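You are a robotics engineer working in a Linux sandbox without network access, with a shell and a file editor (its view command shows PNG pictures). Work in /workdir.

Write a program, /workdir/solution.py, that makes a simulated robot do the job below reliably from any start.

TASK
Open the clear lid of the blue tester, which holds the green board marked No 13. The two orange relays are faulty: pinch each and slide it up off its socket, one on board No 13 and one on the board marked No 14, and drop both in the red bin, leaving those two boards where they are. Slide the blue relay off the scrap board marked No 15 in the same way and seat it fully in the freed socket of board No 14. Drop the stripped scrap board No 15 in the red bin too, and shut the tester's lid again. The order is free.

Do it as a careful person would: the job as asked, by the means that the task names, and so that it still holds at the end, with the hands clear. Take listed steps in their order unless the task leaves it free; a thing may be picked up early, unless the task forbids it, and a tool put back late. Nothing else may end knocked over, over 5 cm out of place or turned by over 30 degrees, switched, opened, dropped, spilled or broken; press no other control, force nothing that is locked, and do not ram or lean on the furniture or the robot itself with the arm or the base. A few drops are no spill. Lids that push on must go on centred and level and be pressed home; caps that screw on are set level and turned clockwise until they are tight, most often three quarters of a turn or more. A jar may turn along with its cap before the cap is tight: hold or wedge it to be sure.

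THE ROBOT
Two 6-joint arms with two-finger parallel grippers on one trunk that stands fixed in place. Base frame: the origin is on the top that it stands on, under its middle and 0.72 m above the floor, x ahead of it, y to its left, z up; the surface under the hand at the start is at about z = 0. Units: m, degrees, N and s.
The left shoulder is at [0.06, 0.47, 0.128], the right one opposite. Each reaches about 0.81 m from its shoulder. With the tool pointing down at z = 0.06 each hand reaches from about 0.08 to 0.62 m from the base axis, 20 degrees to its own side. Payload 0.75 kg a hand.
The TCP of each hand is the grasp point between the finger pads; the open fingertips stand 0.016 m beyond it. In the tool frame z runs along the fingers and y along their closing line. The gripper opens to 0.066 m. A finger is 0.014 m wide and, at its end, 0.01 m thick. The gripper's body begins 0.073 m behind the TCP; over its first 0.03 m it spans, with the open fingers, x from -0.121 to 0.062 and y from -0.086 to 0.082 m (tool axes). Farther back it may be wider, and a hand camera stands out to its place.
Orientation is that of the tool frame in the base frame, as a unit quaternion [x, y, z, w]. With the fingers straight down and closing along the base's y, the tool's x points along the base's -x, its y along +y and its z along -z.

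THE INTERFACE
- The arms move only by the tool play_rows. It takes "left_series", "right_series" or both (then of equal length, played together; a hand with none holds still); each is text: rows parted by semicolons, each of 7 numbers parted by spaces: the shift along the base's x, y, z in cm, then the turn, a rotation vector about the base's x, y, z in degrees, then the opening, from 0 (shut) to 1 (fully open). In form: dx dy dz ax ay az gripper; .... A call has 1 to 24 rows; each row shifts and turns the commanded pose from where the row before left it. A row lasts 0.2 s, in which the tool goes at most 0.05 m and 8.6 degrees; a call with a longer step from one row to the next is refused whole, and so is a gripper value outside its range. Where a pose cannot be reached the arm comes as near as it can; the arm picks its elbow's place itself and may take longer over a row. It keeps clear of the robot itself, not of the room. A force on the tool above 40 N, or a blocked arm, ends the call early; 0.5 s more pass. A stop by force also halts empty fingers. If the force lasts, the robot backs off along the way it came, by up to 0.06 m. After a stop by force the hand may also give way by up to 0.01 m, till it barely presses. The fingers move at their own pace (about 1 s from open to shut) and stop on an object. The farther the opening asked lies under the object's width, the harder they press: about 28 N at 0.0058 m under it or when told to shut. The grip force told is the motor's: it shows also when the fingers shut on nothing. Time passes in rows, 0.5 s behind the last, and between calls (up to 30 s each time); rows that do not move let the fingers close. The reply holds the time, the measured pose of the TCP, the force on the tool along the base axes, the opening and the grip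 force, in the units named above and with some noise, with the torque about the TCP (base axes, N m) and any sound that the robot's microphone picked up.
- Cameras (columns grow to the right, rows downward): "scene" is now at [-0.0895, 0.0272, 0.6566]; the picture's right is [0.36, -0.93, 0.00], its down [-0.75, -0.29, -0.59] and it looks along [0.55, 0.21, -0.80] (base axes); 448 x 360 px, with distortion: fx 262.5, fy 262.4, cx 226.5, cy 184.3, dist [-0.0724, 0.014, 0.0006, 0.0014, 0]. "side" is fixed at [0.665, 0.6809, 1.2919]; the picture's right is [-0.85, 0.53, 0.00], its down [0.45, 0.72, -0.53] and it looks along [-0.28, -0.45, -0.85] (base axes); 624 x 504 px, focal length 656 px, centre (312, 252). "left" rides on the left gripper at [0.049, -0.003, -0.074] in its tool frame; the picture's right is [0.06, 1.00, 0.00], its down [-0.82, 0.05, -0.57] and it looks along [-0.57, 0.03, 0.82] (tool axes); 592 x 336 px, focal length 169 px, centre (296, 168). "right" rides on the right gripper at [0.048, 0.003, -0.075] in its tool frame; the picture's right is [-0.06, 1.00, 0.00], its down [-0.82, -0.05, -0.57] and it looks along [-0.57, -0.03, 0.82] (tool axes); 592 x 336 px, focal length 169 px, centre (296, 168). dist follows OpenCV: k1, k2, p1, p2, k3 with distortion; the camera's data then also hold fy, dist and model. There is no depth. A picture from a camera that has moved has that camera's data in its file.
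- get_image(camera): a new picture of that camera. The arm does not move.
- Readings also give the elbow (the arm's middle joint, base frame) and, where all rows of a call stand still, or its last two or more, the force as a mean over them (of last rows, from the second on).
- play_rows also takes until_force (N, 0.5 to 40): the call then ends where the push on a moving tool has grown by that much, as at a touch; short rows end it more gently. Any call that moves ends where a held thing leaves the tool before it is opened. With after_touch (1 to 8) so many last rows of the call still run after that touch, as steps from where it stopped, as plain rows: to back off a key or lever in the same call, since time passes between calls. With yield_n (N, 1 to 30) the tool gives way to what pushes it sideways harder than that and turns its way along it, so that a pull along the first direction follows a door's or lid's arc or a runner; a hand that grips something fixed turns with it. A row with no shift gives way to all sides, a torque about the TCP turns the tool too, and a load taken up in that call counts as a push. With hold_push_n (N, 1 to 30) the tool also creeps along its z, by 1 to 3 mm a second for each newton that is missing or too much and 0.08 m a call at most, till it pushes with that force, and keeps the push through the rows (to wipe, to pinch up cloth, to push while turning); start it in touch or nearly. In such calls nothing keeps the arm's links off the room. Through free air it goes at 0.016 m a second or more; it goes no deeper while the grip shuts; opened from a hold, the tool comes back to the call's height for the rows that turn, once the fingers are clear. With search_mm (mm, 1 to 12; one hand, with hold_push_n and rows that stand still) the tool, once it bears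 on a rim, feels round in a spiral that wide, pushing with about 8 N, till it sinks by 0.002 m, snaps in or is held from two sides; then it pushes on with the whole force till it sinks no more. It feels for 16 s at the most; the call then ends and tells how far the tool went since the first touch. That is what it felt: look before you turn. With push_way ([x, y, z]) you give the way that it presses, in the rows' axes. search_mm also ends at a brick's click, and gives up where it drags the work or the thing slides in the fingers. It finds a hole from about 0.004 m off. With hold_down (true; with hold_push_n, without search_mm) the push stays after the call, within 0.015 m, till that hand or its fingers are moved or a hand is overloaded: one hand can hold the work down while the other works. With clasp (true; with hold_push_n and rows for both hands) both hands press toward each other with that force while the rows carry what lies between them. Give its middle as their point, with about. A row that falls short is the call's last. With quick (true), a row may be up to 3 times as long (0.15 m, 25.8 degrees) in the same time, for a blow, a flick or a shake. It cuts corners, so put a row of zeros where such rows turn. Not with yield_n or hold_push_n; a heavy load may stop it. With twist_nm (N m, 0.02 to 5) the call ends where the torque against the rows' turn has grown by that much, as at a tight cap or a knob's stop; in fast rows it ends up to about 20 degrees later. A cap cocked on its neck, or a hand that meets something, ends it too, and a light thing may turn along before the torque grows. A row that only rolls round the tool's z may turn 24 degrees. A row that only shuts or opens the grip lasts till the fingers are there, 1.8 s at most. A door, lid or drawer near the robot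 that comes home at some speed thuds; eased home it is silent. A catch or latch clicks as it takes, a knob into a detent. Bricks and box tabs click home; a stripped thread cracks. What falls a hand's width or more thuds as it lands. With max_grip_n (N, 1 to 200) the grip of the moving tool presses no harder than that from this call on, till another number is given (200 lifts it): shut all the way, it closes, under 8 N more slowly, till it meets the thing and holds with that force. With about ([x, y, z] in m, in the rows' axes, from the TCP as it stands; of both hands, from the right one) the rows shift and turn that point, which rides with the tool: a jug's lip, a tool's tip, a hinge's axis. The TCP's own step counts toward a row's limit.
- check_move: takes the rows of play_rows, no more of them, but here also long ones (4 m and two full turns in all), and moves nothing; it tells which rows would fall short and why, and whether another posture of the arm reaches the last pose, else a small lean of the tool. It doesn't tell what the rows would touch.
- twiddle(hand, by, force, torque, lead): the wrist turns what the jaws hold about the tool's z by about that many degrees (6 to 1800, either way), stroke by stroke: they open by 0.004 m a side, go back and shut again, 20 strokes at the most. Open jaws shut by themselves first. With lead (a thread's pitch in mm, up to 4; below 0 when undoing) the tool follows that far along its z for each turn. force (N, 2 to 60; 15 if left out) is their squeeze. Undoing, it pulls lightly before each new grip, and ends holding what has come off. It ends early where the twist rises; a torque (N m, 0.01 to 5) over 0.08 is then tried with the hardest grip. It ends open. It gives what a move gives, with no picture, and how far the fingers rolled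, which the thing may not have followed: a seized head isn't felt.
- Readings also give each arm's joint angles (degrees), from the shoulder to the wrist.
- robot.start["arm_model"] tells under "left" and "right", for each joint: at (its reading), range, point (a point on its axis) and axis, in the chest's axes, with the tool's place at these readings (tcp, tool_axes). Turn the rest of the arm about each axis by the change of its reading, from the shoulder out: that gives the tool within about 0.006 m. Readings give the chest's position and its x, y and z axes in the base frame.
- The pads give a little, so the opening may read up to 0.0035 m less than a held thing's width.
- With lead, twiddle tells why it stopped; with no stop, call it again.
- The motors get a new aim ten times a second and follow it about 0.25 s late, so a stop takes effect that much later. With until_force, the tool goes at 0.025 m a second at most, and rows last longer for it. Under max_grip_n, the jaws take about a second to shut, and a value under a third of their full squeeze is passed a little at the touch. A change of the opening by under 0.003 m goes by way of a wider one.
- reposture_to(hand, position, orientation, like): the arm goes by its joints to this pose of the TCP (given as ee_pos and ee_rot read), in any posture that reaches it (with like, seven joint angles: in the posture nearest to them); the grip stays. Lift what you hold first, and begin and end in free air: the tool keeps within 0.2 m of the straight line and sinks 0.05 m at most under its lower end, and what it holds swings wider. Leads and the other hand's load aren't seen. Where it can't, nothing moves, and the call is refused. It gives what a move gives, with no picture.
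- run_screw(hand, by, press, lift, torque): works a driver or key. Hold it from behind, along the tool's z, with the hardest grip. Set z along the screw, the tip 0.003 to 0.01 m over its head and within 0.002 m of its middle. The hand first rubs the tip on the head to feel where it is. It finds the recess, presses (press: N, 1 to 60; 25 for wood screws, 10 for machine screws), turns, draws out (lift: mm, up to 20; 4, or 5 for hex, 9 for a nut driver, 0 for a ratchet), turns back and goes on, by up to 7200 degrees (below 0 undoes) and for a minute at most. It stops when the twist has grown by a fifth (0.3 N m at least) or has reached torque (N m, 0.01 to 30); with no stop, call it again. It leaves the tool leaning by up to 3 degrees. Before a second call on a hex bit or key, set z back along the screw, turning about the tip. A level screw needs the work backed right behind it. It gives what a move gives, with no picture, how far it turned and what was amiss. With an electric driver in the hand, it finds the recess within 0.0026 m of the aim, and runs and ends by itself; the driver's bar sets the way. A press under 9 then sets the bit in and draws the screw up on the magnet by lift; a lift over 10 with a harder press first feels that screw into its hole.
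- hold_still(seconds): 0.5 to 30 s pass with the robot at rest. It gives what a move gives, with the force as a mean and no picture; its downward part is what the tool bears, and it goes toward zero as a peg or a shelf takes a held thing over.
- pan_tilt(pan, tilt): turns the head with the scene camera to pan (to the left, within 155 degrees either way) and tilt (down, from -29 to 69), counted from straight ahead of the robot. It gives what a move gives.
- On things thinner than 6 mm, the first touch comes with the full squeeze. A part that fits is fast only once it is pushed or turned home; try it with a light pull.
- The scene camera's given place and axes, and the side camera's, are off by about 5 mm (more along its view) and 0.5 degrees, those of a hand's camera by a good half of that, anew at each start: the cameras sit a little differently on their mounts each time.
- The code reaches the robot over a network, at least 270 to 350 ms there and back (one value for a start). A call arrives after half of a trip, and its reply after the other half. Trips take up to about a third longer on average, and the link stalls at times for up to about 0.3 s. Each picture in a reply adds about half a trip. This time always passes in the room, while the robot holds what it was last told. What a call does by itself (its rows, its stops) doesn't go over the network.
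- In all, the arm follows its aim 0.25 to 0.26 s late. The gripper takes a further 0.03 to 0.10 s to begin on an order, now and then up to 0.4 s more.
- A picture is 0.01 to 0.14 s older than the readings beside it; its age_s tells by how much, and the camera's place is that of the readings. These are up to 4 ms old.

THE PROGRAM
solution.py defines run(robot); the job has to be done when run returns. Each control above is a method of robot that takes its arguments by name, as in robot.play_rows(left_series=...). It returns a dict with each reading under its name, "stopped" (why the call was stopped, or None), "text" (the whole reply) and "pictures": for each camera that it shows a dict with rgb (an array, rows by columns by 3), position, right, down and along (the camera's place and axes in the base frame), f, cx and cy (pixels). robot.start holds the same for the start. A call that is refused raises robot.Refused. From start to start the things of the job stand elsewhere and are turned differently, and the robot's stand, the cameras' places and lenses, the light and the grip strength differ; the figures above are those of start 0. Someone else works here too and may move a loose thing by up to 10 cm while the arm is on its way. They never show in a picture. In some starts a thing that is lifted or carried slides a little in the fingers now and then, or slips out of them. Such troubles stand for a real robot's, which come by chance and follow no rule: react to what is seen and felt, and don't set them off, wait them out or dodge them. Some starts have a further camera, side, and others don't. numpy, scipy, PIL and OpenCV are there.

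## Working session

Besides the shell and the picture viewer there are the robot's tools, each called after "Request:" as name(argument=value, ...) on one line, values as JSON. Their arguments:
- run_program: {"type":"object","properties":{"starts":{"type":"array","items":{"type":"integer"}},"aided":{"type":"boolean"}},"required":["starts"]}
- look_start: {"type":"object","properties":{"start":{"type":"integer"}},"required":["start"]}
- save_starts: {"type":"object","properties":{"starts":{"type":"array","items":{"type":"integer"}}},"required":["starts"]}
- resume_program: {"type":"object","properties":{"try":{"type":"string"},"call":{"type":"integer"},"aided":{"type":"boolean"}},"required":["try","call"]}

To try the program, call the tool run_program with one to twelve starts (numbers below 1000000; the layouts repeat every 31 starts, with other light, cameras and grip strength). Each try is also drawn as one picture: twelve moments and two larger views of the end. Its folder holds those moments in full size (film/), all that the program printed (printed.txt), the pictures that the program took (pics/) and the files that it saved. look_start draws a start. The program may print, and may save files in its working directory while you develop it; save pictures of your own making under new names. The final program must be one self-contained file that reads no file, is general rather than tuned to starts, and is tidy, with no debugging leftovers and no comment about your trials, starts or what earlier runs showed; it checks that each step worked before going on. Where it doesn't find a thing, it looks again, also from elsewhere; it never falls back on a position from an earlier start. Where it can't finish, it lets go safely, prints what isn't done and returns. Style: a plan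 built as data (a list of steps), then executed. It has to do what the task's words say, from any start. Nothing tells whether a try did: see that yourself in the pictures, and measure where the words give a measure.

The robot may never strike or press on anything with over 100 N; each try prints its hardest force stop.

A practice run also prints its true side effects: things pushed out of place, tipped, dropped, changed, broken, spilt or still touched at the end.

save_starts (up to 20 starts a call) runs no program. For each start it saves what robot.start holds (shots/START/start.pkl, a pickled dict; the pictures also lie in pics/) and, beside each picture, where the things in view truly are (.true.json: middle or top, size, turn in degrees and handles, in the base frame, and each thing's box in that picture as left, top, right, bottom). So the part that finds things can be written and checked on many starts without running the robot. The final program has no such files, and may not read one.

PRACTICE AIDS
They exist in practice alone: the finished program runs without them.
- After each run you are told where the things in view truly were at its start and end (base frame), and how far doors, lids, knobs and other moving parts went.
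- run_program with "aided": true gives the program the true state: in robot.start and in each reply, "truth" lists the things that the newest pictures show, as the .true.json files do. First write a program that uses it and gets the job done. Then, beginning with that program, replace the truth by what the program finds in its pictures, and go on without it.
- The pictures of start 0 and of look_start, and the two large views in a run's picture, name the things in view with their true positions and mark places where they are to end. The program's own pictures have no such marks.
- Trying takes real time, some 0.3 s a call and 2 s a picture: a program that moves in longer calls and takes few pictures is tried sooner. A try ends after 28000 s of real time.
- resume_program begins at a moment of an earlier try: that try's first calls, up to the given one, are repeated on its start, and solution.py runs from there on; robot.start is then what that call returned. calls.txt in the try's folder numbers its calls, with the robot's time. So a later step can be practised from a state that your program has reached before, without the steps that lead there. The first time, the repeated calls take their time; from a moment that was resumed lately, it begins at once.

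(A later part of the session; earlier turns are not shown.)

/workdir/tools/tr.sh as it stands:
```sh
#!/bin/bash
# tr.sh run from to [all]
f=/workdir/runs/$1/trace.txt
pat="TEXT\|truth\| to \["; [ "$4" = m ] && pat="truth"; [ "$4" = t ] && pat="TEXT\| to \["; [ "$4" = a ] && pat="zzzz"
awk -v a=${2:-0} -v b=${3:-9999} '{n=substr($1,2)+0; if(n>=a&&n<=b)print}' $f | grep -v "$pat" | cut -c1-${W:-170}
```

Request:
run_program(starts=[59,60,61,62,63,64,65,66,67,68,69,70])

```text
start 59: the program ran to its end; ended at 406 s after 162 calls; force stops 0; side effects: none; picture: runs/023_start59/film.png
truly, at the start (base frame, m): tester lid middle [0.386, 0.42, 0.089], turned to -0.0 degrees (shut 0.0, open 85.0); relay middle [0.392, 0.472, 0.069], turned -90.0 degrees; reject bin middle [0.313, -0.055, 0.063], turned 101.0 degrees; relay middle [0.222, 0.202, 0.017], turned -90.0 degrees; relay middle [0.382, 0.202, 0.017], turned -90.0 degrees; relay socket of board No 14 top [0.222, 0.202, 0.002], turned -90.0 degrees; circuit board middle [0.38, 0.15, 0.01], turned -90.0 degrees; lid middle [0.43, -0.47, 0.236], turned -90.0 degrees; deionised water bottle middle [0.43, -0.47, 0.122], turned -90.0 degrees; tester power switch middle [0.267, 0.335, 0.071], turned to 0.0 degrees (shut 0.0, open 90.0); antistatic brush middle [0.27, -0.5, 0.018], turned -90.0 degrees; tester start button middle [0.267, 0.385, 0.061], slid to -0.0 (shut 0.0, open 0.004); spare gripper jaw middle [0.26, -0.41, 0.006], turned -90.0 degrees; circuit board middle [0.39, 0.42, 0.062], turned -90.0 degrees; circuit board middle [0.435, -0.66, 0.064], turned -90.0 degrees; stock bin middle [0.315, -0.245, 0.063], turned -90.0 degrees
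truly, at the end (base frame, m): tester lid middle [0.386, 0.42, 0.089], turned to -0.0 degrees (shut 0.0, open 85.0); relay middle [0.254, -0.115, 0.019], turned 102.0 degrees; reject bin middle [0.313, -0.055, 0.063], turned 101.0 degrees; relay middle [0.338, -0.08, 0.019], turned -83.0 degrees; relay middle [0.223, 0.201, 0.017], turned -90.0 degrees; relay socket of board No 14 top [0.222, 0.202, 0.002], turned -90.0 degrees; circuit board middle [0.302, -0.04, 0.034], turned -169.0 degrees; lid middle [0.43, -0.47, 0.236], turned -90.0 degrees; tester power switch middle [0.267, 0.335, 0.071], turned to 0.0 degrees (shut 0.0, open 90.0); tester start button middle [0.267, 0.385, 0.061], slid to -0.0 (shut 0.0, open 0.004); deionised water bottle middle [0.43, -0.47, 0.122], turned -90.0 degrees; antistatic brush middle [0.27, -0.5, 0.018], turned -90.0 degrees; circuit board middle [0.389, 0.419, 0.062], turned -90.0 degrees; spare gripper jaw middle [0.26, -0.41, 0.006], turned -90.0 degrees; board tester middle [0.355, 0.42, 0.035], turned -90.0 degrees; circuit board middle [0.22, 0.15, 0.01], turned -90.0 degrees
truly, parts that move: tester lid turns from 0 (shut) to 85 (open) degrees: -0 at the start, -0 to 83.4 on the way, -0 at the end; tester power switch turns from 0 (shut) to 90 (open) degrees: 0 at the start, 0 to 0 on the way, 0 at the end; tester start button slides from 0 (shut) to 4 (open) mm: -0 at the start, -0 to -0 on the way, -0 at the end
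#162 All done.

start 60: the program ran to its end; ended at 406 s after 156 calls; force stops 0; side effects: none; picture: runs/023_start60/film.png
truly, at the start (base frame, m): tester lid middle [0.386, 0.42, 0.089], turned to -0.0 degrees (shut 0.0, open 85.0); relay middle [0.392, 0.472, 0.069], turned -90.0 degrees; reject bin middle [0.393, -0.038, 0.063], turned 86.0 degrees; relay middle [0.222, 0.202, 0.017], turned -90.0 degrees; relay middle [0.382, 0.202, 0.017], turned -90.0 degrees; relay socket of board No 14 top [0.222, 0.202, 0.002], turned -90.0 degrees; circuit board middle [0.38, 0.15, 0.01], turned -90.0 degrees; lid middle [0.43, -0.47, 0.236], turned -90.0 degrees; deionised water bottle middle [0.43, -0.47, 0.122], turned -90.0 degrees; tester power switch middle [0.267, 0.335, 0.071], turned to 0.0 degrees (shut 0.0, open 90.0); tester start button middle [0.267, 0.385, 0.061], slid to -0.0 (shut 0.0, open 0.004); circuit board middle [0.39, 0.42, 0.062], turned -90.0 degrees; antistatic brush middle [0.27, -0.5, 0.018], turned -90.0 degrees; board tester middle [0.355, 0.42, 0.035], turned -90.0 degrees; spare gripper jaw middle [0.26, -0.41, 0.006], turned -90.0 degrees; circuit board middle [0.435, -0.66, 0.064], turned -90.0 degrees
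truly, at the end (base frame, m): tester lid middle [0.386, 0.42, 0.089], turned to -0.0 degrees (shut 0.0, open 85.0); relay middle [0.306, -0.066, 0.019], turned 91.0 degrees; reject bin middle [0.393, -0.034, 0.063], turned 87.0 degrees; relay middle [0.416, -0.03, 0.02], turned -154.0 degrees; relay middle [0.223, 0.199, 0.017], turned -90.0 degrees; relay socket of board No 14 top [0.222, 0.199, 0.002], turned -90.0 degrees; circuit board middle [0.386, -0.044, 0.046], turned 177.0 degrees; lid middle [0.43, -0.47, 0.236], turned -90.0 degrees; tester power switch middle [0.267, 0.335, 0.071], turned to 0.0 degrees (shut 0.0, open 90.0); tester start button middle [0.267, 0.385, 0.061], slid to -0.0 (shut 0.0, open 0.004); deionised water bottle middle [0.43, -0.47, 0.122], turned -90.0 degrees; antistatic brush middle [0.27, -0.5, 0.018], turned -90.0 degrees; circuit board middle [0.39, 0.42, 0.062], turned -90.0 degrees; board tester middle [0.355, 0.42, 0.035], turned -90.0 degrees; spare gripper jaw middle [0.26, -0.41, 0.006], turned -90.0 degrees; circuit board middle [0.22, 0.147, 0.01], turned -90.0 degrees
truly, parts that move: tester lid turns from 0 (shut) to 85 (open) degrees: -0 at the start, -0 to 83.4 on the way, -0 at the end; tester power switch turns from 0 (shut) to 90 (open) degrees: 0 at the start, 0 to 0 on the way, 0 at the end; tester start button slides from 0 (shut) to 4 (open) mm: -0 at the start, -0 to -0 on the way, -0 at the end; loader magazine door turns from 0 (shut) to 90 (open) degrees: 0 at the start, 0 to 0 on the way, 0 at the end
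#156 All done.

start 61: the program ran to its end; ended at 390 s after 153 calls; force stops 0; side effects: none; picture: runs/023_start61/film.png
truly, at the start (base frame, m): tester lid middle [0.386, 0.42, 0.089], turned to -0.0 degrees (shut 0.0, open 85.0); relay middle [0.392, 0.472, 0.069], turned -90.0 degrees; reject bin middle [0.243, -0.051, 0.063], turned -92.0 degrees; relay middle [0.222, 0.202, 0.017], turned -90.0 degrees; relay middle [0.382, 0.202, 0.017], turned -90.0 degrees; relay socket of board No 14 top [0.222, 0.202, 0.002], turned -90.0 degrees; circuit board middle [0.38, 0.15, 0.01], turned -90.0 degrees; lid middle [0.43, -0.47, 0.236], turned -90.0 degrees; deionised water bottle middle [0.43, -0.47, 0.122], turned -90.0 degrees; tester power switch middle [0.267, 0.335, 0.071], turned to 0.0 degrees (shut 0.0, open 90.0); tester start button middle [0.267, 0.385, 0.061], slid to -0.0 (shut 0.0, open 0.004); circuit board middle [0.39, 0.42, 0.062], turned -90.0 degrees; board tester middle [0.355, 0.42, 0.035], turned -90.0 degrees; antistatic brush middle [0.27, -0.5, 0.018], turned -90.0 degrees; spare gripper jaw middle [0.26, -0.41, 0.006], turned -90.0 degrees; circuit board middle [0.435, -0.66, 0.064], turned -90.0 degrees
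truly, at the end (base frame, m): tester lid middle [0.386, 0.42, 0.089], turned to -0.0 degrees (shut 0.0, open 85.0); relay middle [0.178, -0.062, 0.029], turned -98.0 degrees; reject bin middle [0.242, -0.051, 0.063], turned -92.0 degrees; relay middle [0.252, -0.052, 0.019], turned -92.0 degrees; relay middle [0.224, 0.199, 0.017], turned -90.0 degrees; relay socket of board No 14 top [0.223, 0.2, 0.002], turned -90.0 degrees; circuit board middle [0.237, -0.028, 0.049], turned 178.0 degrees; lid middle [0.43, -0.47, 0.236], turned -90.0 degrees; tester power switch middle [0.267, 0.335, 0.071], turned to 0.0 degrees (shut 0.0, open 90.0); tester start button middle [0.267, 0.385, 0.061], slid to -0.0 (shut 0.0, open 0.004); deionised water bottle middle [0.43, -0.47, 0.122], turned -90.0 degrees; antistatic brush middle [0.27, -0.5, 0.018], turned -90.0 degrees; circuit board middle [0.39, 0.419, 0.062], turned -90.0 degrees; spare gripper jaw middle [0.26, -0.41, 0.006], turned -90.0 degrees; board tester middle [0.355, 0.42, 0.035], turned -90.0 degrees; circuit board middle [0.221, 0.148, 0.01], turned -90.0 degrees
truly, parts that move: tester lid turns from 0 (shut) to 85 (open) degrees: -0 at the start, -0 to 82.7 on the way, -0 at the end; tester power switch turns from 0 (shut) to 90 (open) degrees: 0 at the start, 0 to 0 on the way, 0 at the end; tester start button slides from 0 (shut) to 4 (open) mm: -0 at the start, -0 to -0 on the way, -0 at the end
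#153 All done.

start 62: the program ran to its end; ended at 447 s after 182 calls; force stops 0; side effects: none; picture: runs/023_start62/film.png
truly, at the start (base frame, m): tester lid middle [0.386, 0.42, 0.089], turned to -0.0 degrees (shut 0.0, open 85.0); relay middle [0.392, 0.472, 0.069], turned -90.0 degrees; reject bin middle [0.317, -0.035, 0.063], turned 85.0 degrees; relay middle [0.222, 0.202, 0.017], turned -90.0 degrees; relay middle [0.382, 0.202, 0.017], turned -90.0 degrees; relay socket of board No 14 top [0.222, 0.202, 0.002], turned -90.0 degrees; circuit board middle [0.38, 0.15, 0.01], turned -90.0 degrees; lid middle [0.43, -0.47, 0.236], turned -90.0 degrees; deionised water bottle middle [0.43, -0.47, 0.122], turned -90.0 degrees; tester power switch middle [0.267, 0.335, 0.071], turned to 0.0 degrees (shut 0.0, open 90.0); tester start button middle [0.267, 0.385, 0.061], slid to -0.0 (shut 0.0, open 0.004); antistatic brush middle [0.27, -0.5, 0.018], turned -90.0 degrees; spare gripper jaw middle [0.26, -0.41, 0.006], turned -90.0 degrees; circuit board middle [0.39, 0.42, 0.062], turned -90.0 degrees; circuit board middle [0.435, -0.66, 0.064], turned -90.0 degrees; board tester middle [0.355, 0.42, 0.035], turned -90.0 degrees
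truly, at the end (base frame, m): tester lid middle [0.385, 0.421, 0.089], turned to -0.0 degrees (shut 0.0, open 85.0); relay middle [0.243, -0.011, 0.02], turned 18.0 degrees; reject bin middle [0.317, -0.035, 0.063], turned 85.0 degrees; relay middle [0.329, -0.051, 0.019], turned -98.0 degrees; relay middle [0.222, 0.198, 0.017], turned -90.0 degrees; relay socket of board No 14 top [0.223, 0.199, 0.002], turned -90.0 degrees; circuit board middle [0.306, -0.031, 0.045], turned 173.0 degrees; lid middle [0.43, -0.47, 0.236], turned -90.0 degrees; tester power switch middle [0.266, 0.336, 0.071], turned to 0.0 degrees (shut 0.0, open 90.0); tester start button middle [0.266, 0.386, 0.061], slid to -0.0 (shut 0.0, open 0.004); deionised water bottle middle [0.43, -0.47, 0.122], turned -90.0 degrees; antistatic brush middle [0.27, -0.5, 0.018], turned -90.0 degrees; circuit board middle [0.389, 0.42, 0.062], turned -91.0 degrees; board tester middle [0.354, 0.421, 0.035], turned -90.0 degrees; spare gripper jaw middle [0.26, -0.41, 0.006], turned -90.0 degrees; circuit board middle [0.221, 0.147, 0.01], turned -90.0 degrees
truly, parts that move: tester lid turns from 0 (shut) to 85 (open) degrees: -0 at the start, -0 to 83.8 on the way, -0 at the end; tester power switch turns from 0 (shut) to 90 (open) degrees: 0 at the start, 0 to 0 on the way, 0 at the end; tester start button slides from 0 (shut) to 4 (open) mm: -0 at the start, -0 to -0 on the way, -0 at the end
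#65   setback: the arm fell short of its aim
#182 All done.

start 63: the program ran to its end; ended at 380 s after 155 calls; force stops 0; side effects: none; picture: runs/023_start63/film.png
truly, at the start (base frame, m): tester lid middle [0.386, 0.37, 0.089], turned to -0.0 degrees (shut 0.0, open 85.0); relay middle [0.392, 0.422, 0.069], turned -90.0 degrees; reject bin middle [0.335, -0.09, 0.063], turned 100.0 degrees; relay middle [0.222, 0.152, 0.017], turned -90.0 degrees; relay middle [0.382, 0.152, 0.017], turned -90.0 degrees; relay socket of board No 14 top [0.222, 0.152, 0.002], turned -90.0 degrees; circuit board middle [0.38, 0.1, 0.01], turned -90.0 degrees; lid middle [0.43, -0.52, 0.236], turned -90.0 degrees; deionised water bottle middle [0.43, -0.52, 0.122], turned -90.0 degrees; tester power switch middle [0.267, 0.285, 0.071], turned to 0.0 degrees (shut 0.0, open 90.0); tester start button middle [0.267, 0.335, 0.061], slid to -0.0 (shut 0.0, open 0.004); circuit board middle [0.39, 0.37, 0.062], turned -90.0 degrees; board tester middle [0.355, 0.37, 0.035], turned -90.0 degrees; antistatic brush middle [0.27, -0.55, 0.018], turned -90.0 degrees; spare gripper jaw middle [0.26, -0.46, 0.006], turned -90.0 degrees; stock bin middle [0.315, -0.295, 0.063], turned -90.0 degrees
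truly, at the end (base frame, m): tester lid middle [0.386, 0.37, 0.089], turned to -0.0 degrees (shut 0.0, open 85.0); relay middle [0.296, -0.071, 0.02], turned 166.0 degrees; reject bin middle [0.334, -0.088, 0.063], turned 100.0 degrees; relay middle [0.351, -0.077, 0.02], turned -79.0 degrees; relay middle [0.224, 0.15, 0.017], turned -90.0 degrees; relay socket of board No 14 top [0.223, 0.151, 0.002], turned -90.0 degrees; circuit board middle [0.341, -0.109, 0.046], turned -170.0 degrees; lid middle [0.43, -0.52, 0.236], turned -90.0 degrees; tester power switch middle [0.267, 0.285, 0.071], turned to 0.0 degrees (shut 0.0, open 90.0); tester start button middle [0.267, 0.335, 0.061], slid to -0.0 (shut 0.0, open 0.004); deionised water bottle middle [0.43, -0.52, 0.122], turned -90.0 degrees; circuit board middle [0.391, 0.369, 0.062], turned -90.0 degrees; board tester middle [0.355, 0.37, 0.035], turned -90.0 degrees; antistatic brush middle [0.27, -0.55, 0.018], turned -90.0 degrees; spare gripper jaw middle [0.26, -0.46, 0.006], turned -90.0 degrees; stock bin middle [0.315, -0.295, 0.063], turned -90.0 degrees
truly, parts that move: tester lid turns from 0 (shut) to 85 (open) degrees: -0 at the start, -0 to 84.9 on the way, -0 at the end; tester power switch turns from 0 (shut) to 90 (open) degrees: 0 at the start, 0 to 0 on the way, 0 at the end; tester start button slides from 0 (shut) to 4 (open) mm: -0 at the start, -0 to -0 on the way, -0 at the end
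#155 All done.

start 64: the program ran to its end; ended at 386 s after 160 calls; force stops 0; side effects: none; picture: runs/023_start64/film.png
truly, at the start (base frame, m): tester lid middle [0.386, 0.37, 0.089], turned to -0.0 degrees (shut 0.0, open 85.0); relay middle [0.392, 0.422, 0.069], turned -90.0 degrees; reject bin middle [0.406, -0.095, 0.063], turned 85.0 degrees; relay middle [0.222, 0.152, 0.017], turned -90.0 degrees; relay middle [0.382, 0.152, 0.017], turned -90.0 degrees; relay socket of board No 14 top [0.222, 0.152, 0.002], turned -90.0 degrees; circuit board middle [0.38, 0.1, 0.01], turned -90.0 degrees; lid middle [0.43, -0.52, 0.236], turned -90.0 degrees; deionised water bottle middle [0.43, -0.52, 0.122], turned -90.0 degrees; tester start button middle [0.267, 0.335, 0.061], slid to -0.0 (shut 0.0, open 0.004); tester power switch middle [0.267, 0.285, 0.071], turned to 0.0 degrees (shut 0.0, open 90.0); circuit board middle [0.39, 0.37, 0.062], turned -90.0 degrees; board tester middle [0.355, 0.37, 0.035], turned -90.0 degrees; antistatic brush middle [0.27, -0.55, 0.018], turned -90.0 degrees; spare gripper jaw middle [0.26, -0.46, 0.006], turned -90.0 degrees; stock bin middle [0.315, -0.295, 0.063], turned -90.0 degrees
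truly, at the end (base frame, m): tester lid middle [0.386, 0.37, 0.089], turned to -0.0 degrees (shut 0.0, open 85.0); relay middle [0.355, -0.103, 0.02], turned -103.0 degrees; reject bin middle [0.407, -0.093, 0.063], turned 86.0 degrees; relay middle [0.443, -0.107, 0.019], turned -130.0 degrees; relay middle [0.221, 0.152, 0.017], turned -90.0 degrees; relay socket of board No 14 top [0.221, 0.152, 0.002], turned -90.0 degrees; circuit board middle [0.408, -0.083, 0.045], turned 175.0 degrees; lid middle [0.43, -0.52, 0.236], turned -90.0 degrees; tester power switch middle [0.267, 0.285, 0.071], turned to -0.0 degrees (shut 0.0, open 90.0); tester start button middle [0.267, 0.335, 0.061], slid to -0.0 (shut 0.0, open 0.004); deionised water bottle middle [0.43, -0.52, 0.122], turned -90.0 degrees; circuit board middle [0.39, 0.37, 0.062], turned -90.0 degrees; board tester middle [0.355, 0.37, 0.035], turned -90.0 degrees; antistatic brush middle [0.27, -0.55, 0.018], turned -90.0 degrees; spare gripper jaw middle [0.26, -0.46, 0.006], turned -90.0 degrees; stock bin middle [0.315, -0.295, 0.063], turned -90.0 degrees
truly, parts that move: tester lid turns from 0 (shut) to 85 (open) degrees: -0 at the start, -0 to 83.8 on the way, -0 at the end; tester start button slides from 0 (shut) to 4 (open) mm: -0 at the start, -0 to -0 on the way, -0 at the end; tester power switch turns from 0 (shut) to 90 (open) degrees: 0 at the start, 0 to 0 on the way, -0 at the end; loader magazine door turns from 0 (shut) to 90 (open) degrees: 0 at the start, 0 to 0 on the way, 0 at the end
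#160 All done.

start 65: the program ran to its end; ended at 414 s after 160 calls; force stops 0; side effects: none; picture: runs/023_start65/film.png
truly, at the start (base frame, m): tester lid middle [0.386, 0.47, 0.089], turned to -0.0 degrees (shut 0.0, open 85.0); relay middle [0.392, 0.522, 0.069], turned -90.0 degrees; reject bin middle [0.369, 0.017, 0.063], turned -92.0 degrees; relay middle [0.222, 0.252, 0.017], turned -90.0 degrees; relay middle [0.382, 0.252, 0.017], turned -90.0 degrees; relay socket of board No 14 top [0.222, 0.252, 0.002], turned -90.0 degrees; circuit board middle [0.38, 0.2, 0.01], turned -90.0 degrees; lid middle [0.43, -0.42, 0.236], turned -90.0 degrees; deionised water bottle middle [0.43, -0.42, 0.122], turned -90.0 degrees; antistatic brush middle [0.27, -0.45, 0.018], turned -90.0 degrees; tester power switch middle [0.267, 0.385, 0.071], turned to 0.0 degrees (shut 0.0, open 90.0); circuit board middle [0.435, -0.61, 0.064], turned -90.0 degrees; tester start button middle [0.267, 0.435, 0.061], slid to -0.0 (shut 0.0, open 0.004); spare gripper jaw middle [0.26, -0.36, 0.006], turned -90.0 degrees; circuit board middle [0.475, -0.61, 0.064], turned -90.0 degrees; circuit board middle [0.39, 0.47, 0.062], turned -90.0 degrees
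truly, at the end (base frame, m): tester lid middle [0.386, 0.47, 0.089], turned to -0.0 degrees (shut 0.0, open 85.0); relay middle [0.317, 0.015, 0.019], turned -75.0 degrees; reject bin middle [0.367, 0.017, 0.063], turned -92.0 degrees; relay middle [0.376, 0.016, 0.019], turned -93.0 degrees; relay middle [0.224, 0.25, 0.017], turned -90.0 degrees; relay socket of board No 14 top [0.223, 0.25, 0.002], turned -90.0 degrees; circuit board middle [0.358, 0.024, 0.044], turned 179.0 degrees; lid middle [0.43, -0.42, 0.236], turned -90.0 degrees; tester power switch middle [0.267, 0.385, 0.071], turned to 0.0 degrees (shut 0.0, open 90.0); deionised water bottle middle [0.43, -0.42, 0.122], turned -90.0 degrees; tester start button middle [0.267, 0.435, 0.061], slid to -0.0 (shut 0.0, open 0.004); antistatic brush middle [0.27, -0.45, 0.018], turned -90.0 degrees; circuit board middle [0.221, 0.198, 0.01], turned -90.0 degrees; circuit board middle [0.435, -0.61, 0.064], turned -90.0 degrees; spare gripper jaw middle [0.26, -0.36, 0.006], turned -90.0 degrees; circuit board middle [0.39, 0.471, 0.062], turned -90.0 degrees
truly, parts that move: tester lid turns from 0 (shut) to 85 (open) degrees: -0 at the start, -0 to 83.7 on the way, -0 at the end; tester power switch turns from 0 (shut) to 90 (open) degrees: 0 at the start, 0 to 0 on the way, 0 at the end; tester start button slides from 0 (shut) to 4 (open) mm: -0 at the start, -0 to -0 on the way, -0 at the end; top pedestal drawer slides from 0 (shut) to 455 (open) mm: 0 at the start, 0 to 0 on the way, 0 at the end; loader magazine door turns from 0 (shut) to 90 (open) degrees: 0 at the start, 0 to 0 on the way, 0 at the end
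#160 All done.

start 66: the program ran to its end; ended at 750 s after 313 calls; force stops 0; side effects: none; picture: runs/023_start66/film.png
truly, at the start (base frame, m): tester lid middle [0.386, 0.47, 0.089], turned to -0.0 degrees (shut 0.0, open 85.0); relay middle [0.392, 0.522, 0.069], turned -90.0 degrees; reject bin middle [0.416, -0.004, 0.063], turned -88.0 degrees; relay middle [0.222, 0.252, 0.017], turned -90.0 degrees; relay middle [0.382, 0.252, 0.017], turned -90.0 degrees; relay socket of board No 14 top [0.222, 0.252, 0.002], turned -90.0 degrees; circuit board middle [0.38, 0.2, 0.01], turned -90.0 degrees; lid middle [0.43, -0.42, 0.236], turned -90.0 degrees; deionised water bottle middle [0.43, -0.42, 0.122], turned -90.0 degrees; tester power switch middle [0.267, 0.385, 0.071], turned to 0.0 degrees (shut 0.0, open 90.0); tester start button middle [0.267, 0.435, 0.061], slid to -0.0 (shut 0.0, open 0.004); circuit board middle [0.39, 0.47, 0.062], turned -90.0 degrees; antistatic brush middle [0.27, -0.45, 0.018], turned -90.0 degrees; board tester middle [0.355, 0.47, 0.035], turned -90.0 degrees; circuit board middle [0.435, -0.61, 0.064], turned -90.0 degrees; spare gripper jaw middle [0.26, -0.36, 0.006], turned -90.0 degrees
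truly, at the end (base frame, m): tester lid middle [0.386, 0.47, 0.089], turned to -0.0 degrees (shut 0.0, open 85.0); relay middle [0.343, -0.029, 0.02], turned 2.0 degrees; reject bin middle [0.416, -0.003, 0.063], turned -88.0 degrees; relay middle [0.498, -0.042, 0.02], turned -71.0 degrees; relay middle [0.222, 0.248, 0.017], turned -89.0 degrees; relay socket of board No 14 top [0.222, 0.249, 0.002], turned -90.0 degrees; circuit board middle [0.405, 0.01, 0.037], turned -180.0 degrees; lid middle [0.43, -0.42, 0.236], turned -90.0 degrees; tester power switch middle [0.267, 0.385, 0.071], turned to 0.0 degrees (shut 0.0, open 90.0); deionised water bottle middle [0.43, -0.42, 0.122], turned -90.0 degrees; tester start button middle [0.267, 0.435, 0.061], slid to -0.0 (shut 0.0, open 0.004); antistatic brush middle [0.27, -0.45, 0.018], turned -90.0 degrees; circuit board middle [0.22, 0.197, 0.01], turned -90.0 degrees; circuit board middle [0.435, -0.61, 0.064], turned -90.0 degrees; spare gripper jaw middle [0.26, -0.36, 0.006], turned -90.0 degrees; circuit board middle [0.39, 0.47, 0.062], turned -90.0 degrees
truly, parts that move: tester lid turns from 0 (shut) to 85 (open) degrees: -0 at the start, -0 to 83.5 on the way, -0 at the end; tester power switch turns from 0 (shut) to 90 (open) degrees: 0 at the start, 0 to 0 on the way, 0 at the end; tester start button slides from 0 (shut) to 4 (open) mm: -0 at the start, -0 to -0 on the way, -0 at the end; loader magazine door turns from 0 (shut) to 90 (open) degrees: 0 at the start, 0 to 0 on the way, 0 at the end
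#88   setback: stopped in row 17 (left hand): the held thing left the tool; the commanded pose is now the measured
#214   setback: the blue relay does not go into the socket
#272   setback: stopped in row 12 (left hand): the held thing left the tool; the commanded pose is now the measured
#313 All done.

start 67: the program ran to its end; ended at 398 s after 157 calls; force stops 0; side effects: none; picture: runs/023_start67/film.png
truly, at the start (base frame, m): tester lid middle [0.386, 0.42, 0.089], turned to -0.0 degrees (shut 0.0, open 85.0); relay middle [0.392, 0.472, 0.069], turned -90.0 degrees; reject bin middle [0.249, -0.049, 0.063], turned -74.0 degrees; relay middle [0.222, 0.202, 0.017], turned -90.0 degrees; relay middle [0.382, 0.202, 0.017], turned -90.0 degrees; relay socket of board No 14 top [0.222, 0.202, 0.002], turned -90.0 degrees; circuit board middle [0.38, 0.15, 0.01], turned -90.0 degrees; lid middle [0.43, -0.47, 0.236], turned -90.0 degrees; deionised water bottle middle [0.43, -0.47, 0.122], turned -90.0 degrees; tester power switch middle [0.267, 0.335, 0.071], turned to 0.0 degrees (shut 0.0, open 90.0); tester start button middle [0.267, 0.385, 0.061], slid to -0.0 (shut 0.0, open 0.004); circuit board middle [0.39, 0.42, 0.062], turned -90.0 degrees; antistatic brush middle [0.27, -0.5, 0.018], turned -90.0 degrees; board tester middle [0.355, 0.42, 0.035], turned -90.0 degrees; spare gripper jaw middle [0.26, -0.41, 0.006], turned -90.0 degrees; circuit board middle [0.435, -0.66, 0.064], turned -90.0 degrees
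truly, at the end (base frame, m): tester lid middle [0.386, 0.42, 0.089], turned to -0.0 degrees (shut 0.0, open 85.0); relay middle [0.176, -0.099, 0.019], turned 110.0 degrees; reject bin middle [0.249, -0.05, 0.063], turned -74.0 degrees; relay middle [0.271, -0.057, 0.019], turned -69.0 degrees; relay middle [0.223, 0.201, 0.017], turned -90.0 degrees; relay socket of board No 14 top [0.222, 0.202, 0.002], turned -90.0 degrees; circuit board middle [0.23, -0.037, 0.038], turned -164.0 degrees; lid middle [0.43, -0.47, 0.236], turned -90.0 degrees; tester power switch middle [0.267, 0.335, 0.071], turned to 0.0 degrees (shut 0.0, open 90.0); tester start button middle [0.267, 0.385, 0.061], slid to -0.0 (shut 0.0, open 0.004); deionised water bottle middle [0.43, -0.47, 0.122], turned -90.0 degrees; antistatic brush middle [0.27, -0.5, 0.018], turned -90.0 degrees; circuit board middle [0.389, 0.42, 0.062], turned -90.0 degrees; board tester middle [0.355, 0.42, 0.035], turned -90.0 degrees; spare gripper jaw middle [0.26, -0.41, 0.006], turned -90.0 degrees; circuit board middle [0.22, 0.15, 0.01], turned -90.0 degrees
truly, parts that move: tester lid turns from 0 (shut) to 85 (open) degrees: -0 at the start, -0 to 84.1 on the way, -0 at the end; tester power switch turns from 0 (shut) to 90 (open) degrees: 0 at the start, 0 to 0 on the way, 0 at the end; tester start button slides from 0 (shut) to 4 (open) mm: -0 at the start, -0 to -0 on the way, -0 at the end
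#157 All done.

start 68: the program ran to its end; ended at 383 s after 152 calls; force stops 0; side effects: none; picture: runs/023_start68/film.png
truly, at the start (base frame, m): tester lid middle [0.386, 0.42, 0.089], turned to -0.0 degrees (shut 0.0, open 85.0); relay middle [0.392, 0.472, 0.069], turned -90.0 degrees; reject bin middle [0.198, -0.067, 0.063], turned 84.0 degrees; relay middle [0.222, 0.202, 0.017], turned -90.0 degrees; relay middle [0.382, 0.202, 0.017], turned -90.0 degrees; relay socket of board No 14 top [0.222, 0.202, 0.002], turned -90.0 degrees; circuit board middle [0.38, 0.15, 0.01], turned -90.0 degrees; lid middle [0.43, -0.47, 0.236], turned -90.0 degrees; tester power switch middle [0.267, 0.335, 0.071], turned to 0.0 degrees (shut 0.0, open 90.0); deionised water bottle middle [0.43, -0.47, 0.122], turned -90.0 degrees; tester start button middle [0.267, 0.385, 0.061], slid to -0.0 (shut 0.0, open 0.004); antistatic brush middle [0.27, -0.5, 0.018], turned -90.0 degrees; circuit board middle [0.39, 0.42, 0.062], turned -90.0 degrees; spare gripper jaw middle [0.26, -0.41, 0.006], turned -90.0 degrees; board tester middle [0.355, 0.42, 0.035], turned -90.0 degrees; circuit board middle [0.435, -0.66, 0.064], turned -90.0 degrees
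truly, at the end (base frame, m): tester lid middle [0.386, 0.42, 0.089], turned to -0.0 degrees (shut 0.0, open 85.0); relay middle [0.169, -0.047, 0.019], turned -45.0 degrees; reject bin middle [0.198, -0.067, 0.063], turned 84.0 degrees; relay middle [0.211, -0.084, 0.019], turned -125.0 degrees; relay middle [0.222, 0.202, 0.017], turned -90.0 degrees; relay socket of board No 14 top [0.222, 0.202, 0.002], turned -90.0 degrees; circuit board middle [0.201, -0.066, 0.044], turned 172.0 degrees; lid middle [0.43, -0.47, 0.236], turned -90.0 degrees; tester power switch middle [0.267, 0.335, 0.071], turned to 0.0 degrees (shut 0.0, open 90.0); tester start button middle [0.267, 0.385, 0.061], slid to -0.0 (shut 0.0, open 0.004); deionised water bottle middle [0.43, -0.47, 0.122], turned -90.0 degrees; antistatic brush middle [0.27, -0.5, 0.018], turned -90.0 degrees; circuit board middle [0.389, 0.42, 0.062], turned -89.0 degrees; board tester middle [0.355, 0.42, 0.035], turned -90.0 degrees; spare gripper jaw middle [0.26, -0.41, 0.006], turned -90.0 degrees; circuit board middle [0.22, 0.15, 0.01], turned -90.0 degrees
truly, parts that move: tester lid turns from 0 (shut) to 85 (open) degrees: -0 at the start, -0 to 83.7 on the way, -0 at the end; tester power switch turns from 0 (shut) to 90 (open) degrees: 0 at the start, 0 to 0 on the way, 0 at the end; tester start button slides from 0 (shut) to 4 (open) mm: -0 at the start, -0 to -0 on the way, -0 at the end
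#152 All done.

start 69: the program ran to its end; ended at 403 s after 162 calls; force stops 0; side effects: none; picture: runs/023_start69/film.png
truly, at the start (base frame, m): tester lid middle [0.386, 0.42, 0.089], turned to -0.0 degrees (shut 0.0, open 85.0); relay middle [0.392, 0.472, 0.069], turned -90.0 degrees; reject bin middle [0.221, -0.049, 0.063], turned 74.0 degrees; relay middle [0.222, 0.202, 0.017], turned -90.0 degrees; relay middle [0.382, 0.202, 0.017], turned -90.0 degrees; relay socket of board No 14 top [0.222, 0.202, 0.002], turned -90.0 degrees; circuit board middle [0.38, 0.15, 0.01], turned -90.0 degrees; lid middle [0.43, -0.47, 0.236], turned -90.0 degrees; tester power switch middle [0.267, 0.335, 0.071], turned to 0.0 degrees (shut 0.0, open 90.0); deionised water bottle middle [0.43, -0.47, 0.122], turned -90.0 degrees; tester start button middle [0.267, 0.385, 0.061], slid to -0.0 (shut 0.0, open 0.004); antistatic brush middle [0.27, -0.5, 0.018], turned -90.0 degrees; circuit board middle [0.39, 0.42, 0.062], turned -90.0 degrees; board tester middle [0.355, 0.42, 0.035], turned -90.0 degrees; spare gripper jaw middle [0.26, -0.41, 0.006], turned -90.0 degrees; circuit board middle [0.435, -0.66, 0.064], turned -90.0 degrees
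truly, at the end (base frame, m): tester lid middle [0.386, 0.42, 0.089], turned to -0.0 degrees (shut 0.0, open 85.0); relay middle [0.157, 0.009, 0.02], turned -60.0 degrees; reject bin middle [0.221, -0.048, 0.063], turned 74.0 degrees; relay middle [0.245, -0.073, 0.019], turned -107.0 degrees; relay middle [0.224, 0.202, 0.017], turned -90.0 degrees; relay socket of board No 14 top [0.223, 0.202, 0.002], turned -90.0 degrees; circuit board middle [0.227, -0.045, 0.045], turned 168.0 degrees; lid middle [0.43, -0.47, 0.236], turned -90.0 degrees; tester power switch middle [0.267, 0.335, 0.071], turned to 0.0 degrees (shut 0.0, open 90.0); tester start button middle [0.267, 0.385, 0.061], slid to -0.0 (shut 0.0, open 0.004); deionised water bottle middle [0.43, -0.47, 0.122], turned -90.0 degrees; antistatic brush middle [0.27, -0.5, 0.018], turned -90.0 degrees; circuit board middle [0.39, 0.42, 0.062], turned -90.0 degrees; spare gripper jaw middle [0.26, -0.41, 0.006], turned -90.0 degrees; board tester middle [0.355, 0.42, 0.035], turned -90.0 degrees; circuit board middle [0.221, 0.15, 0.01], turned -90.0 degrees
truly, parts that move: tester lid turns from 0 (shut) to 85 (open) degrees: -0 at the start, -0 to 84.2 on the way, -0 at the end; tester power switch turns from 0 (shut) to 90 (open) degrees: 0 at the start, 0 to 0 on the way, 0 at the end; tester start button slides from 0 (shut) to 4 (open) mm: -0 at the start, -0 to -0 on the way, -0 at the end
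#162 All done.

start 70: the program ran to its end; ended at 462 s after 190 calls; force stops 0; side effects: none; picture: runs/023_start70/film.png
truly, at the start (base frame, m): tester lid middle [0.386, 0.47, 0.089], turned to -0.0 degrees (shut 0.0, open 85.0); relay middle [0.392, 0.522, 0.069], turned -90.0 degrees; reject bin middle [0.358, 0.017, 0.063], turned 94.0 degrees; relay middle [0.222, 0.252, 0.017], turned -90.0 degrees; relay middle [0.382, 0.252, 0.017], turned -90.0 degrees; relay socket of board No 14 top [0.222, 0.252, 0.002], turned -90.0 degrees; circuit board middle [0.38, 0.2, 0.01], turned -90.0 degrees; lid middle [0.43, -0.42, 0.236], turned -90.0 degrees; tester power switch middle [0.267, 0.385, 0.071], turned to 0.0 degrees (shut 0.0, open 90.0); deionised water bottle middle [0.43, -0.42, 0.122], turned -90.0 degrees; tester start button middle [0.267, 0.435, 0.061], slid to -0.0 (shut 0.0, open 0.004); circuit board middle [0.39, 0.47, 0.062], turned -90.0 degrees; antistatic brush middle [0.27, -0.45, 0.018], turned -90.0 degrees; board tester middle [0.355, 0.47, 0.035], turned -90.0 degrees; circuit board middle [0.435, -0.61, 0.064], turned -90.0 degrees; spare gripper jaw middle [0.26, -0.36, 0.006], turned -90.0 degrees
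truly, at the end (base frame, m): tester lid middle [0.386, 0.47, 0.089], turned to -0.0 degrees (shut 0.0, open 85.0); relay middle [0.268, 0.019, 0.029], turned -173.0 degrees; reject bin middle [0.358, 0.017, 0.063], turned 94.0 degrees; relay middle [0.398, 0.018, 0.019], turned -86.0 degrees; relay middle [0.222, 0.252, 0.017], turned -90.0 degrees; relay socket of board No 14 top [0.222, 0.252, 0.002], turned -90.0 degrees; circuit board middle [0.359, 0.028, 0.053], turned -176.0 degrees; lid middle [0.43, -0.42, 0.236], turned -90.0 degrees; tester power switch middle [0.267, 0.385, 0.071], turned to 0.0 degrees (shut 0.0, open 90.0); deionised water bottle middle [0.43, -0.42, 0.122], turned -90.0 degrees; tester start button middle [0.267, 0.435, 0.061], slid to -0.0 (shut 0.0, open 0.004); antistatic brush middle [0.27, -0.45, 0.018], turned -90.0 degrees; circuit board middle [0.22, 0.2, 0.01], turned -90.0 degrees; circuit board middle [0.435, -0.61, 0.064], turned -90.0 degrees; spare gripper jaw middle [0.26, -0.36, 0.006], turned -90.0 degrees; circuit board middle [0.39, 0.471, 0.062], turned -90.0 degrees
truly, parts that move: tester lid turns from 0 (shut) to 85 (open) degrees: -0 at the start, -0 to 83.9 on the way, -0 at the end; tester power switch turns from 0 (shut) to 90 (open) degrees: 0 at the start, 0 to 0 on the way, 0 at the end; tester start button slides from 0 (shut) to 4 (open) mm: -0 at the start, -0 to -0 on the way, -0 at the end
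#41   setback: stopped in row 15 (left hand): the held thing left the tool; the commanded pose is now the measured
#84   setback: board No 13 did not show where it was last seen
#190 All done.
```

```bash
cd /workdir && W=230 tools/tr.sh 023_start62 56 78 m; echo; W=200 tools/tr.sh 023_start70 72 96 m
```

```text
#56 t147  to [359.5 425.  287. ] lean 0 err [-1.1  0.4  0.9][ 0.3 -0.5 -0.3] op 43.0
#58 t152  to [531.2 425.8 277.8] lean 1 err [-1.8 -1.7  2.9][-0.2 -0.7 -0.5] op 23.8
#59 t152     board 62 [-3.1 -7.3 -1.4][-2.5  0.5 -4.3]
#59 t152     lid 84.0
#60 t156  to [522.7 418.4 218.3] lean 7 err [-0.   0.1  0.4][ 0.1 -0.5 -0.1] op 23.8
#63 t166  to [330.9 431.7 147. ] lean 14 err [  2.2 -13.4   2.1][-2.2 -0.4  0.5] op 8.1
#64 t170  to [323.3 432.3 132.1] lean 15 err [  2.1 -12.3   4.4][-2.2 -0.4  0.3] op 8.1
#65 t172 TEXT ["left hand out of reach, approached as far as the arm can: row 1 (row 1: the arm can't take that pose from this posture; short by 0.0 m and 3.0 degrees)"]
#65 t172 ==   setback: the arm fell short of its aim
#68 t177  to [308.8 423.2 193.6] lean 16 err [-0.7  2.9  0.1][ 0.6 -0.1  0.1] op 47.6
#70 t181  to [359.  429.8 287. ] lean 0 err [-1.5  2.5  1.1][ 0.4 -0.5  0.4] op 47.6
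#72 t186  to [530.3 417.9 277.8] lean 1 err [-0.8  4.5  1.3][ 0.2 -0.  -0.1] op 24.0
#73 t186     board 53 [ 0.4  0.5 -0.2][-0.3 -0.4 -0.4]
#73 t186     lid 38.0
#74 t191  to [358.  431.5 287. ] lean 0 err [-0.2  2.6  1.4][-0.2  0.2  0.1] op 24.0
#75 t191     board 73 [ -1.2 -16.8  -1.5][-0.4  0.6  0.7]
#75 t191     lid -1.0
#76 t196  to [308.4 419.3 191.2] lean 15 err [0.5 1.3 1.3][ 0.6  0.  -0.1] op 24.0
#77 t196     board 66 [-0.5  0.9  1.4][1.1 0.1 1. ]
#77 t196     lid -0.5
#78 t200  to [324.3 415.3 134.6] lean 15 err [-1.1  0.6  0.4][ 0.2  0.  -0.1] op 24.0

#72 t166     see_bin 0.91 [359.9  13.6   0. ][0.  0.  5.3]
#73 t169  to [257.5  34.3 200. ] lean 0 err [ -0.   -2.9 -10.8][ 1.   0.7 -0.1] op 42.9
#74 t169     see_bin 0.91 [359.6  10.6   0. ][0.  0.  5.3]
#74 t169     area 0.0023
#74 t169 == shut the tester's lid
#77 t180  to [359.8 471.  287. ] lean 0 err [-1.3 -2.4  1.8][-0.2 -0.4 -0.3] op 42.9
#79 t184  to [531.5 473.6 277.8] lean 1 err [-0.6 -1.1  1.3][-0.1 -0.2 -0.2] op 23.9
#80 t184     board 24 None
#81 t188  to [530.9 472.5 279.1] lean 1 err [0.2 0.  0.5][-0.1 -0.1  0. ] op 23.9
#83 t194  to [360. 495. 210.] lean 0 err [ 2.5 -0.4 -2.2][-0.2  0.2 -0.1] op 23.9
#84 t194     board 11 None
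#84 t194     board 48 [391.4 474.1  49.1][ 0.4 -0.4  1.4]
#84 t194 ==   setback: board No 13 did not show where it was last seen
#86 t205  to [362.3 495.2 270.5] lean 1 err [-0.4 -0.1  3.8][-0.2 -0.4 -0.4] op 47.9
#88 t211  to [360.1 472.3 287. ] lean 0 err [ 0.3 -0.4  1.1][-0.3  0.2 -0.3] op 47.9
#90 t216  to [531.7 476.5 277.8] lean 1 err [-1.2 -1.6  2.9][-0.3 -0.6  0.1] op 23.6
#91 t216     board 32 [-2.3 -7.  -1.1][0.1 0.1 0.7]
#91 t216     lid 46.0
#92 t221  to [358.1 464.7 287. ] lean 0 err [ 1.9 -1.7 -2.4][-0.3  0.3 -0.3] op 23.6
#93 t221     board 45 [1.5 5.  0.3][-0.5 -0.4 -0.3]
#93 t221     lid 47.5
#94 t226  to [419.2 474.  280.1] lean 2 err [-2.4 -1.2  4.4][-0.2 -0.4 -0. ] op 23.6
#95 t226     board 40 [-0.5 -1.1  0.6][ 0.2 -0.1  0.1]
#95 t226     lid 47.5
#96 t230  to [420.9 472.3 220.1] lean 2 err [-0.7 -0.3 -0.2][-0.1 -0.1  0.2] op 23.6
```

```bash
cd /workdir && W=150 tools/tr.sh 023_start66 128 236 m | grep -v "board \|label" | head -120
```

```text
#128 t319  to [386.4 254.2  30.4] lean 0 err [-0.8  0.   1. ][-0.3  0.   0.1] op 56.0
#130 t323  to [386.1 253.8  35.3] lean 0 err [-0.9  0.5 -1.8][-0.1  0.2 -0.1] op 31.3
#131 t325  to [386.1 253.8  40.3] lean 0 err [-2.   2.7 -1.6][ 0.3  0.2 -0.1] op 31.3
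#132 t329  to [386.1 253.8  71.3] lean 0 err [-1.1 -0.6 -2.1][ 0.   0.2 -0.1] op 31.3
#134 t335  to [226.5 253.9  60.7] lean 1 err [ 1.8 -1.2  1.4][-0.4 -0.1  0.4] op 31.3
#135 t335     foot [ 3.3  0.  31.3] off 3.4 high 31.7
#136 t340  to [225.4 252.9  39.1] lean 1 err [-0.9 -1.   0. ][-0.   0.2  0.3] op 30.8
#137 t340     foot [-1.3 -1.   8.5] off 1.4 high 8.6
#138 t344  to [225.8 252.9  39.1] lean 1 err [-0.3 -0.8  2.7][-0.4 -0.4  0.2] op 30.8
#139 t344     foot [ 0.2 -1.2 11. ] off 1.2 high 11.3
#140 t348  to [225.5 253.   39.1] lean 1 err [ 0.4 -0.8  0.8][-0.1  0.  -0. ] op 30.8
#141 t348     foot [ 0.4 -0.8  8.7] off 0.8 high 8.7
#142 t351  to [225.5 253.   33.8] lean 1 err [ 1.7 -2.5  2.6][-0.2 -0.2 -0. ] op 30.8
#143 t351     foot [ 1.8 -2.6  5.7] off 2.6 high 5.8
#144 t356  to [225.5 252.9  39.1] lean 1 err [ 0.1 -0.7 -0.3][-0.1 -0.1  0.4] op 30.8
#145 t356     foot [-0.2 -0.9  8. ] off 1.1 high 8.1
#146 t361  to [225.9 253.1  39.1] lean 1 err [-1.1 -1.6  1.3][-0.4  0.1 -0.3] op 30.8
#147 t361     foot [-1.  -1.6  9.8] off 1.7 high 10.0
#148 t365  to [225.8 252.9  39.1] lean 1 err [-0.5 -0.7 -1.2][0.2 0.4 0.1] op 30.8
#149 t365     foot [-0.4 -0.7  7. ] off 0.8 high 7.2
#150 t369  to [224.9 254.   33.8] lean 1 err [ 1.2 -2.   2.6][-0.4 -0.4  0.1] op 30.8
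#151 t369     foot [ 0.8 -1.   5.6] off 1.0 high 5.8
#152 t372  to [225.5 252.9  39.1] lean 1 err [-0.1  0.1 -0.4][-0.1 -0.2  0. ] op 30.8
#153 t372     foot [-0.3  0.1  7.8] off 0.3 high 8.0
#154 t377  to [224.7 254.2  33.8] lean 1 err [ 0.6 -0.5  1.8][-0.1 -0.3  0. ] op 30.8
#155 t377     foot [0.1 0.9 4.8] off 0.9 high 5.0
#156 t381  to [225.4 252.8  39.1] lean 1 err [-0.6 -0.2 -0.2][-0.   0.  -0.2] op 30.8
#157 t381     foot [-0.3 -0.3  8.3] off 0.3 high 8.3
#158 t385  to [224.  254.   33.8] lean 1 err [ 1.1 -1.4  2.7][-0.3 -0.3  0.1] op 30.8
#159 t385     foot [-0.  -0.5  5.6] off 0.5 high 5.8
#160 t389  to [224.3 254.2  33.8] lean 1 err [ 1.  -1.7  2.6][-0.4 -0.3 -0.3] op 30.8
#161 t389     foot [ 0.3 -0.5  5.6] off 0.7 high 5.8
#162 t392  to [224.  254.4  33.9] lean 1 err [ 1.5 -2.3  2.5][-0.6 -0.5  0.1] op 30.8
#163 t392     foot [ 0.7 -0.9  5.5] off 0.9 high 5.8
#164 t396  to [225.  252.8  39.2] lean 1 err [-0.3  0.6 -0.9][-0.   0.2 -0.3] op 30.8
#165 t396     foot [-0.6  0.7  7.4] off 0.7 high 7.5
#166 t400  to [223.8 254.1  33.8] lean 1 err [ 1.3 -2.   2.5][-0.4 -0.4 -0. ] op 30.8
#167 t400     foot [ 0.2 -0.6  5.5] off 0.6 high 5.8
#168 t404  to [223.6 254.1  33.8] lean 1 err [ 1.5 -2.2  2.6][-0.5 -0.3 -0. ] op 30.8
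#169 t404     foot [ 0.2 -0.8  5.6] off 0.8 high 5.9
#170 t410  to [225.1 252.5  39.1] lean 1 err [-0.  -0.9  0.3][ 0.1 -0.  -0. ] op 30.8
#171 t410     foot [-0.1 -1.   8.3] off 1.0 high 8.3
#172 t414  to [225.2 252.6  39.2] lean 1 err [-0.1 -1.   0.3][ 0.  -0.1 -0.1] op 30.8
#173 t414     foot [ 0.  -1.   8.8] off 1.0 high 8.8
#174 t419  to [225.1 252.6  39.1] lean 1 err [ 1.3 -1.   0.9][-0.1 -0.2 -0. ] op 30.8
#175 t419     foot [ 1.4 -1.   9.2] off 1.4 high 9.3
#176 t423  to [225.1 252.6  39.1] lean 1 err [ 0.7 -1.5  0.8][-0.2  0.   0.1] op 30.8
#177 t423     foot [ 0.4 -1.4  9.2] off 1.5 high 9.3
#178 t428  to [225.4 252.5  39.2] lean 1 err [-1.5  0.1 -0.2][0.1 0.1 0.1] op 30.8
#179 t428     foot [-0.9  0.   8. ] off 1.0 high 8.1
#180 t431  to [224.8 252.6  39.2] lean 1 err [-0.6 -0.5  0.2][ 0.  -0.   0.1] op 30.8
#181 t431     foot [-0.6 -0.5  8.5] off 0.6 high 8.6
#182 t436  to [223.3 254.1  33.9] lean 1 err [1.3 0.1 2.6][-0.  0.  0.] op 30.8
#183 t436     foot [-0.6  1.7  5.6] off 1.7 high 5.6
#184 t440  to [225.2 252.4  39.1] lean 1 err [-0.8 -1.   1. ][-0.1  0.1  0. ] op 30.8
#185 t440     foot [-0.8 -0.9  9. ] off 0.9 high 9.1
#186 t445  to [225.2 252.4  39.2] lean 1 err [0.1 1.2 0.1][ 0.2 -0.  -0.1] op 30.8
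#187 t445     foot [0.1 1.2 8.3] off 1.2 high 8.4
#188 t449  to [225.2 252.4  39.2] lean 1 err [1.  0.4 0.5][-0.  -0.2 -0. ] op 30.8
#189 t449     foot [1.3 0.4 9.2] off 1.3 high 9.3
#190 t453  to [225.  252.5  39.2] lean 1 err [-1.3 -0.7 -0.6][-0.1  0.2 -0. ] op 30.8
#191 t453     foot [-1.6 -0.8  7.8] off 1.6 high 8.0
#192 t457  to [225.2 252.5  39.1] lean 1 err [ 0.5 -0.2  0.3][ 0.1 -0.1  0.3] op 30.8
#193 t457     foot [ 0.5 -0.2  8.3] off 0.6 high 8.3
#194 t462  to [223.9 253.3  33.8] lean 1 err [ 1.3 -2.5  2.4][-0.4 -0.3 -0.2] op 30.8
#195 t462     foot [-0.2 -1.7  5.8] off 1.7 high 5.9
#196 t466  to [225.5 252.3  39.1] lean 1 err [ 0.4  0.6 -0.6][ 0.  -0.  -0.2] op 30.8
#197 t466     foot [0.4 0.5 7.6] off 0.5 high 7.7
#198 t472  to [224.3 253.8  33.8] lean 1 err [ 0.4 -1.8  2.9][-0.3 -0.3 -0.1] op 30.8
#199 t472     foot [-0.5 -0.4  5.7] off 0.6 high 5.9
#200 t477  to [224.4 253.7  33.8] lean 1 err [ 0.6 -1.7  2.7][-0.5 -0.2  0.2] op 30.8
#201 t477     foot [-0.3 -0.3  5.8] off 0.4 high 5.9
#202 t482  to [224.5 253.7  33.8] lean 1 err [ 0.5 -2.   2.8][-0.3 -0.2  0.3] op 30.8
#203 t482     foot [-0.4 -0.5  5.9] off 0.6 high 6.0
#204 t487  to [224.8 253.5  33.8] lean 1 err [ 1.  -1.9  3. ][-0.4 -0.2  0.2] op 30.8
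#205 t487     foot [ 0.2 -0.6  5.8] off 0.7 high 6.0
#206 t492  to [225.  253.5  33.8] lean 1 err [ 1.2 -1.8  2.7][-0.5 -0.1  0.2] op 30.8
#207 t492     foot [ 0.7 -0.6  5.7] off 0.7 high 5.9
#208 t496  to [224.7 253.6  33.8] lean 1 err [ 2.  -2.5  2.2][-0.6 -0.4  0.1] op 30.8
#209 t496     foot [ 1.2 -1.1  5.5] off 1.2 high 5.9
#210 t501  to [225.7 251.8  39.1] lean 1 err [-1.1  0.5  0.2][ 0.  -0.   0.1] op 30.8
#211 t501     foot [-0.9  0.4  8.2] off 0.9 high 8.2
#212 t505  to [225.4 251.9  39.1] lean 1 err [ 0.5 -1.6  0.4][-0.2 -0.3  0.2] op 30.8
#213 t505     foot [ 0.3 -1.3  8.8] off 1.4 high 9.0
#214 t508  to [225.7 251.5  39.1] lean 1 err [-0.   0.3  0.5][-0.1 -0.   0.1] op 30.8
#214 t508 ==   setback: the blue relay does not go into the socket
#215 t511  to [225.7 252.1  59.6] lean 1 err [-0.  -0.9  1.4][ 0.1  0.1 -0. ] op 30.8
#217 t514  to [225.7 251.5  60.8] lean 1 err [ 0.7 -0.3 -0.3][ 0.1 -0.  -0. ] op 30.8
#218 t514     foot [ 0.8 -0.4 29.8] off 0.8 high 29.9
#219 t520  to [225.7 251.7  39.1] lean 1 err [0.4 0.4 0.9][ 0.1  0.2 -0. ] op 30.8
#220 t520     foot [0.9 0.1 9. ] off 0.9 high 9.1
#221 t524  to [225.2 252.   39.1] lean 1 err [ 0.8  1.2 -0.8][ 0.   0.  -0.2] op 30.8
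#222 t524     foot [0.3 1.4 7.7] off 1.4 high 7.8
#223 t527  to [225.6 251.9  39.1] lean 1 err [ 0.8 -0.7  0.5][-0.3 -0.2  0. ] op 30.8
#224 t527     foot [ 1.  -0.5  8.4] off 1.0 high 8.5
#225 t531  to [225.5 251.7  39.1] lean 1 err [-0.3  2.7 -1.2][ 0.3  0.3 -0.1] op 30.8
#226 t531     foot [-0.6  2.7  7.2] off 2.7 high 7.4
#227 t535  to [225.6 251.8  39.1] lean 1 err [-0.  -0.5  0.8][-0.1  0.1 -0.1] op 30.8
#228 t535     foot [ 0.2 -0.7  9.1] off 0.7 high 9.2
#229 t539  to [225.4 251.9  33.8] lean 1 err [0.2 0.4 2.4][-0.1 -0.3  0.4] op 30.8
#230 t539     foot [ 0.6 -0.1  5.7] off 0.7 high 5.8
#231 t542  to [224.9 252.3  33.8] lean 1 err [ 0.3 -1.9  2.8][-0.6 -0.6 -0.6] op 30.8
#232 t542     foot [-0.  -1.   5.7] off 1.2 high 5.9
#233 t546  to [225.4 251.3  39.1] lean 1 err [ 0.7  1.  -0.7][-0.1 -0.  -0.1] op 30.8
#234 t546     foot [0.5 0.8 7.6] off 0.9 high 7.7
#235 t550  to [225.7 251.5  39.1] lean 1 err [ 0.2 -0.4  0.7][0.  0.  0.1] op 30.8
#236 t550     foot [ 0.2 -0.2  8.8] off 0.3 high 8.9
```

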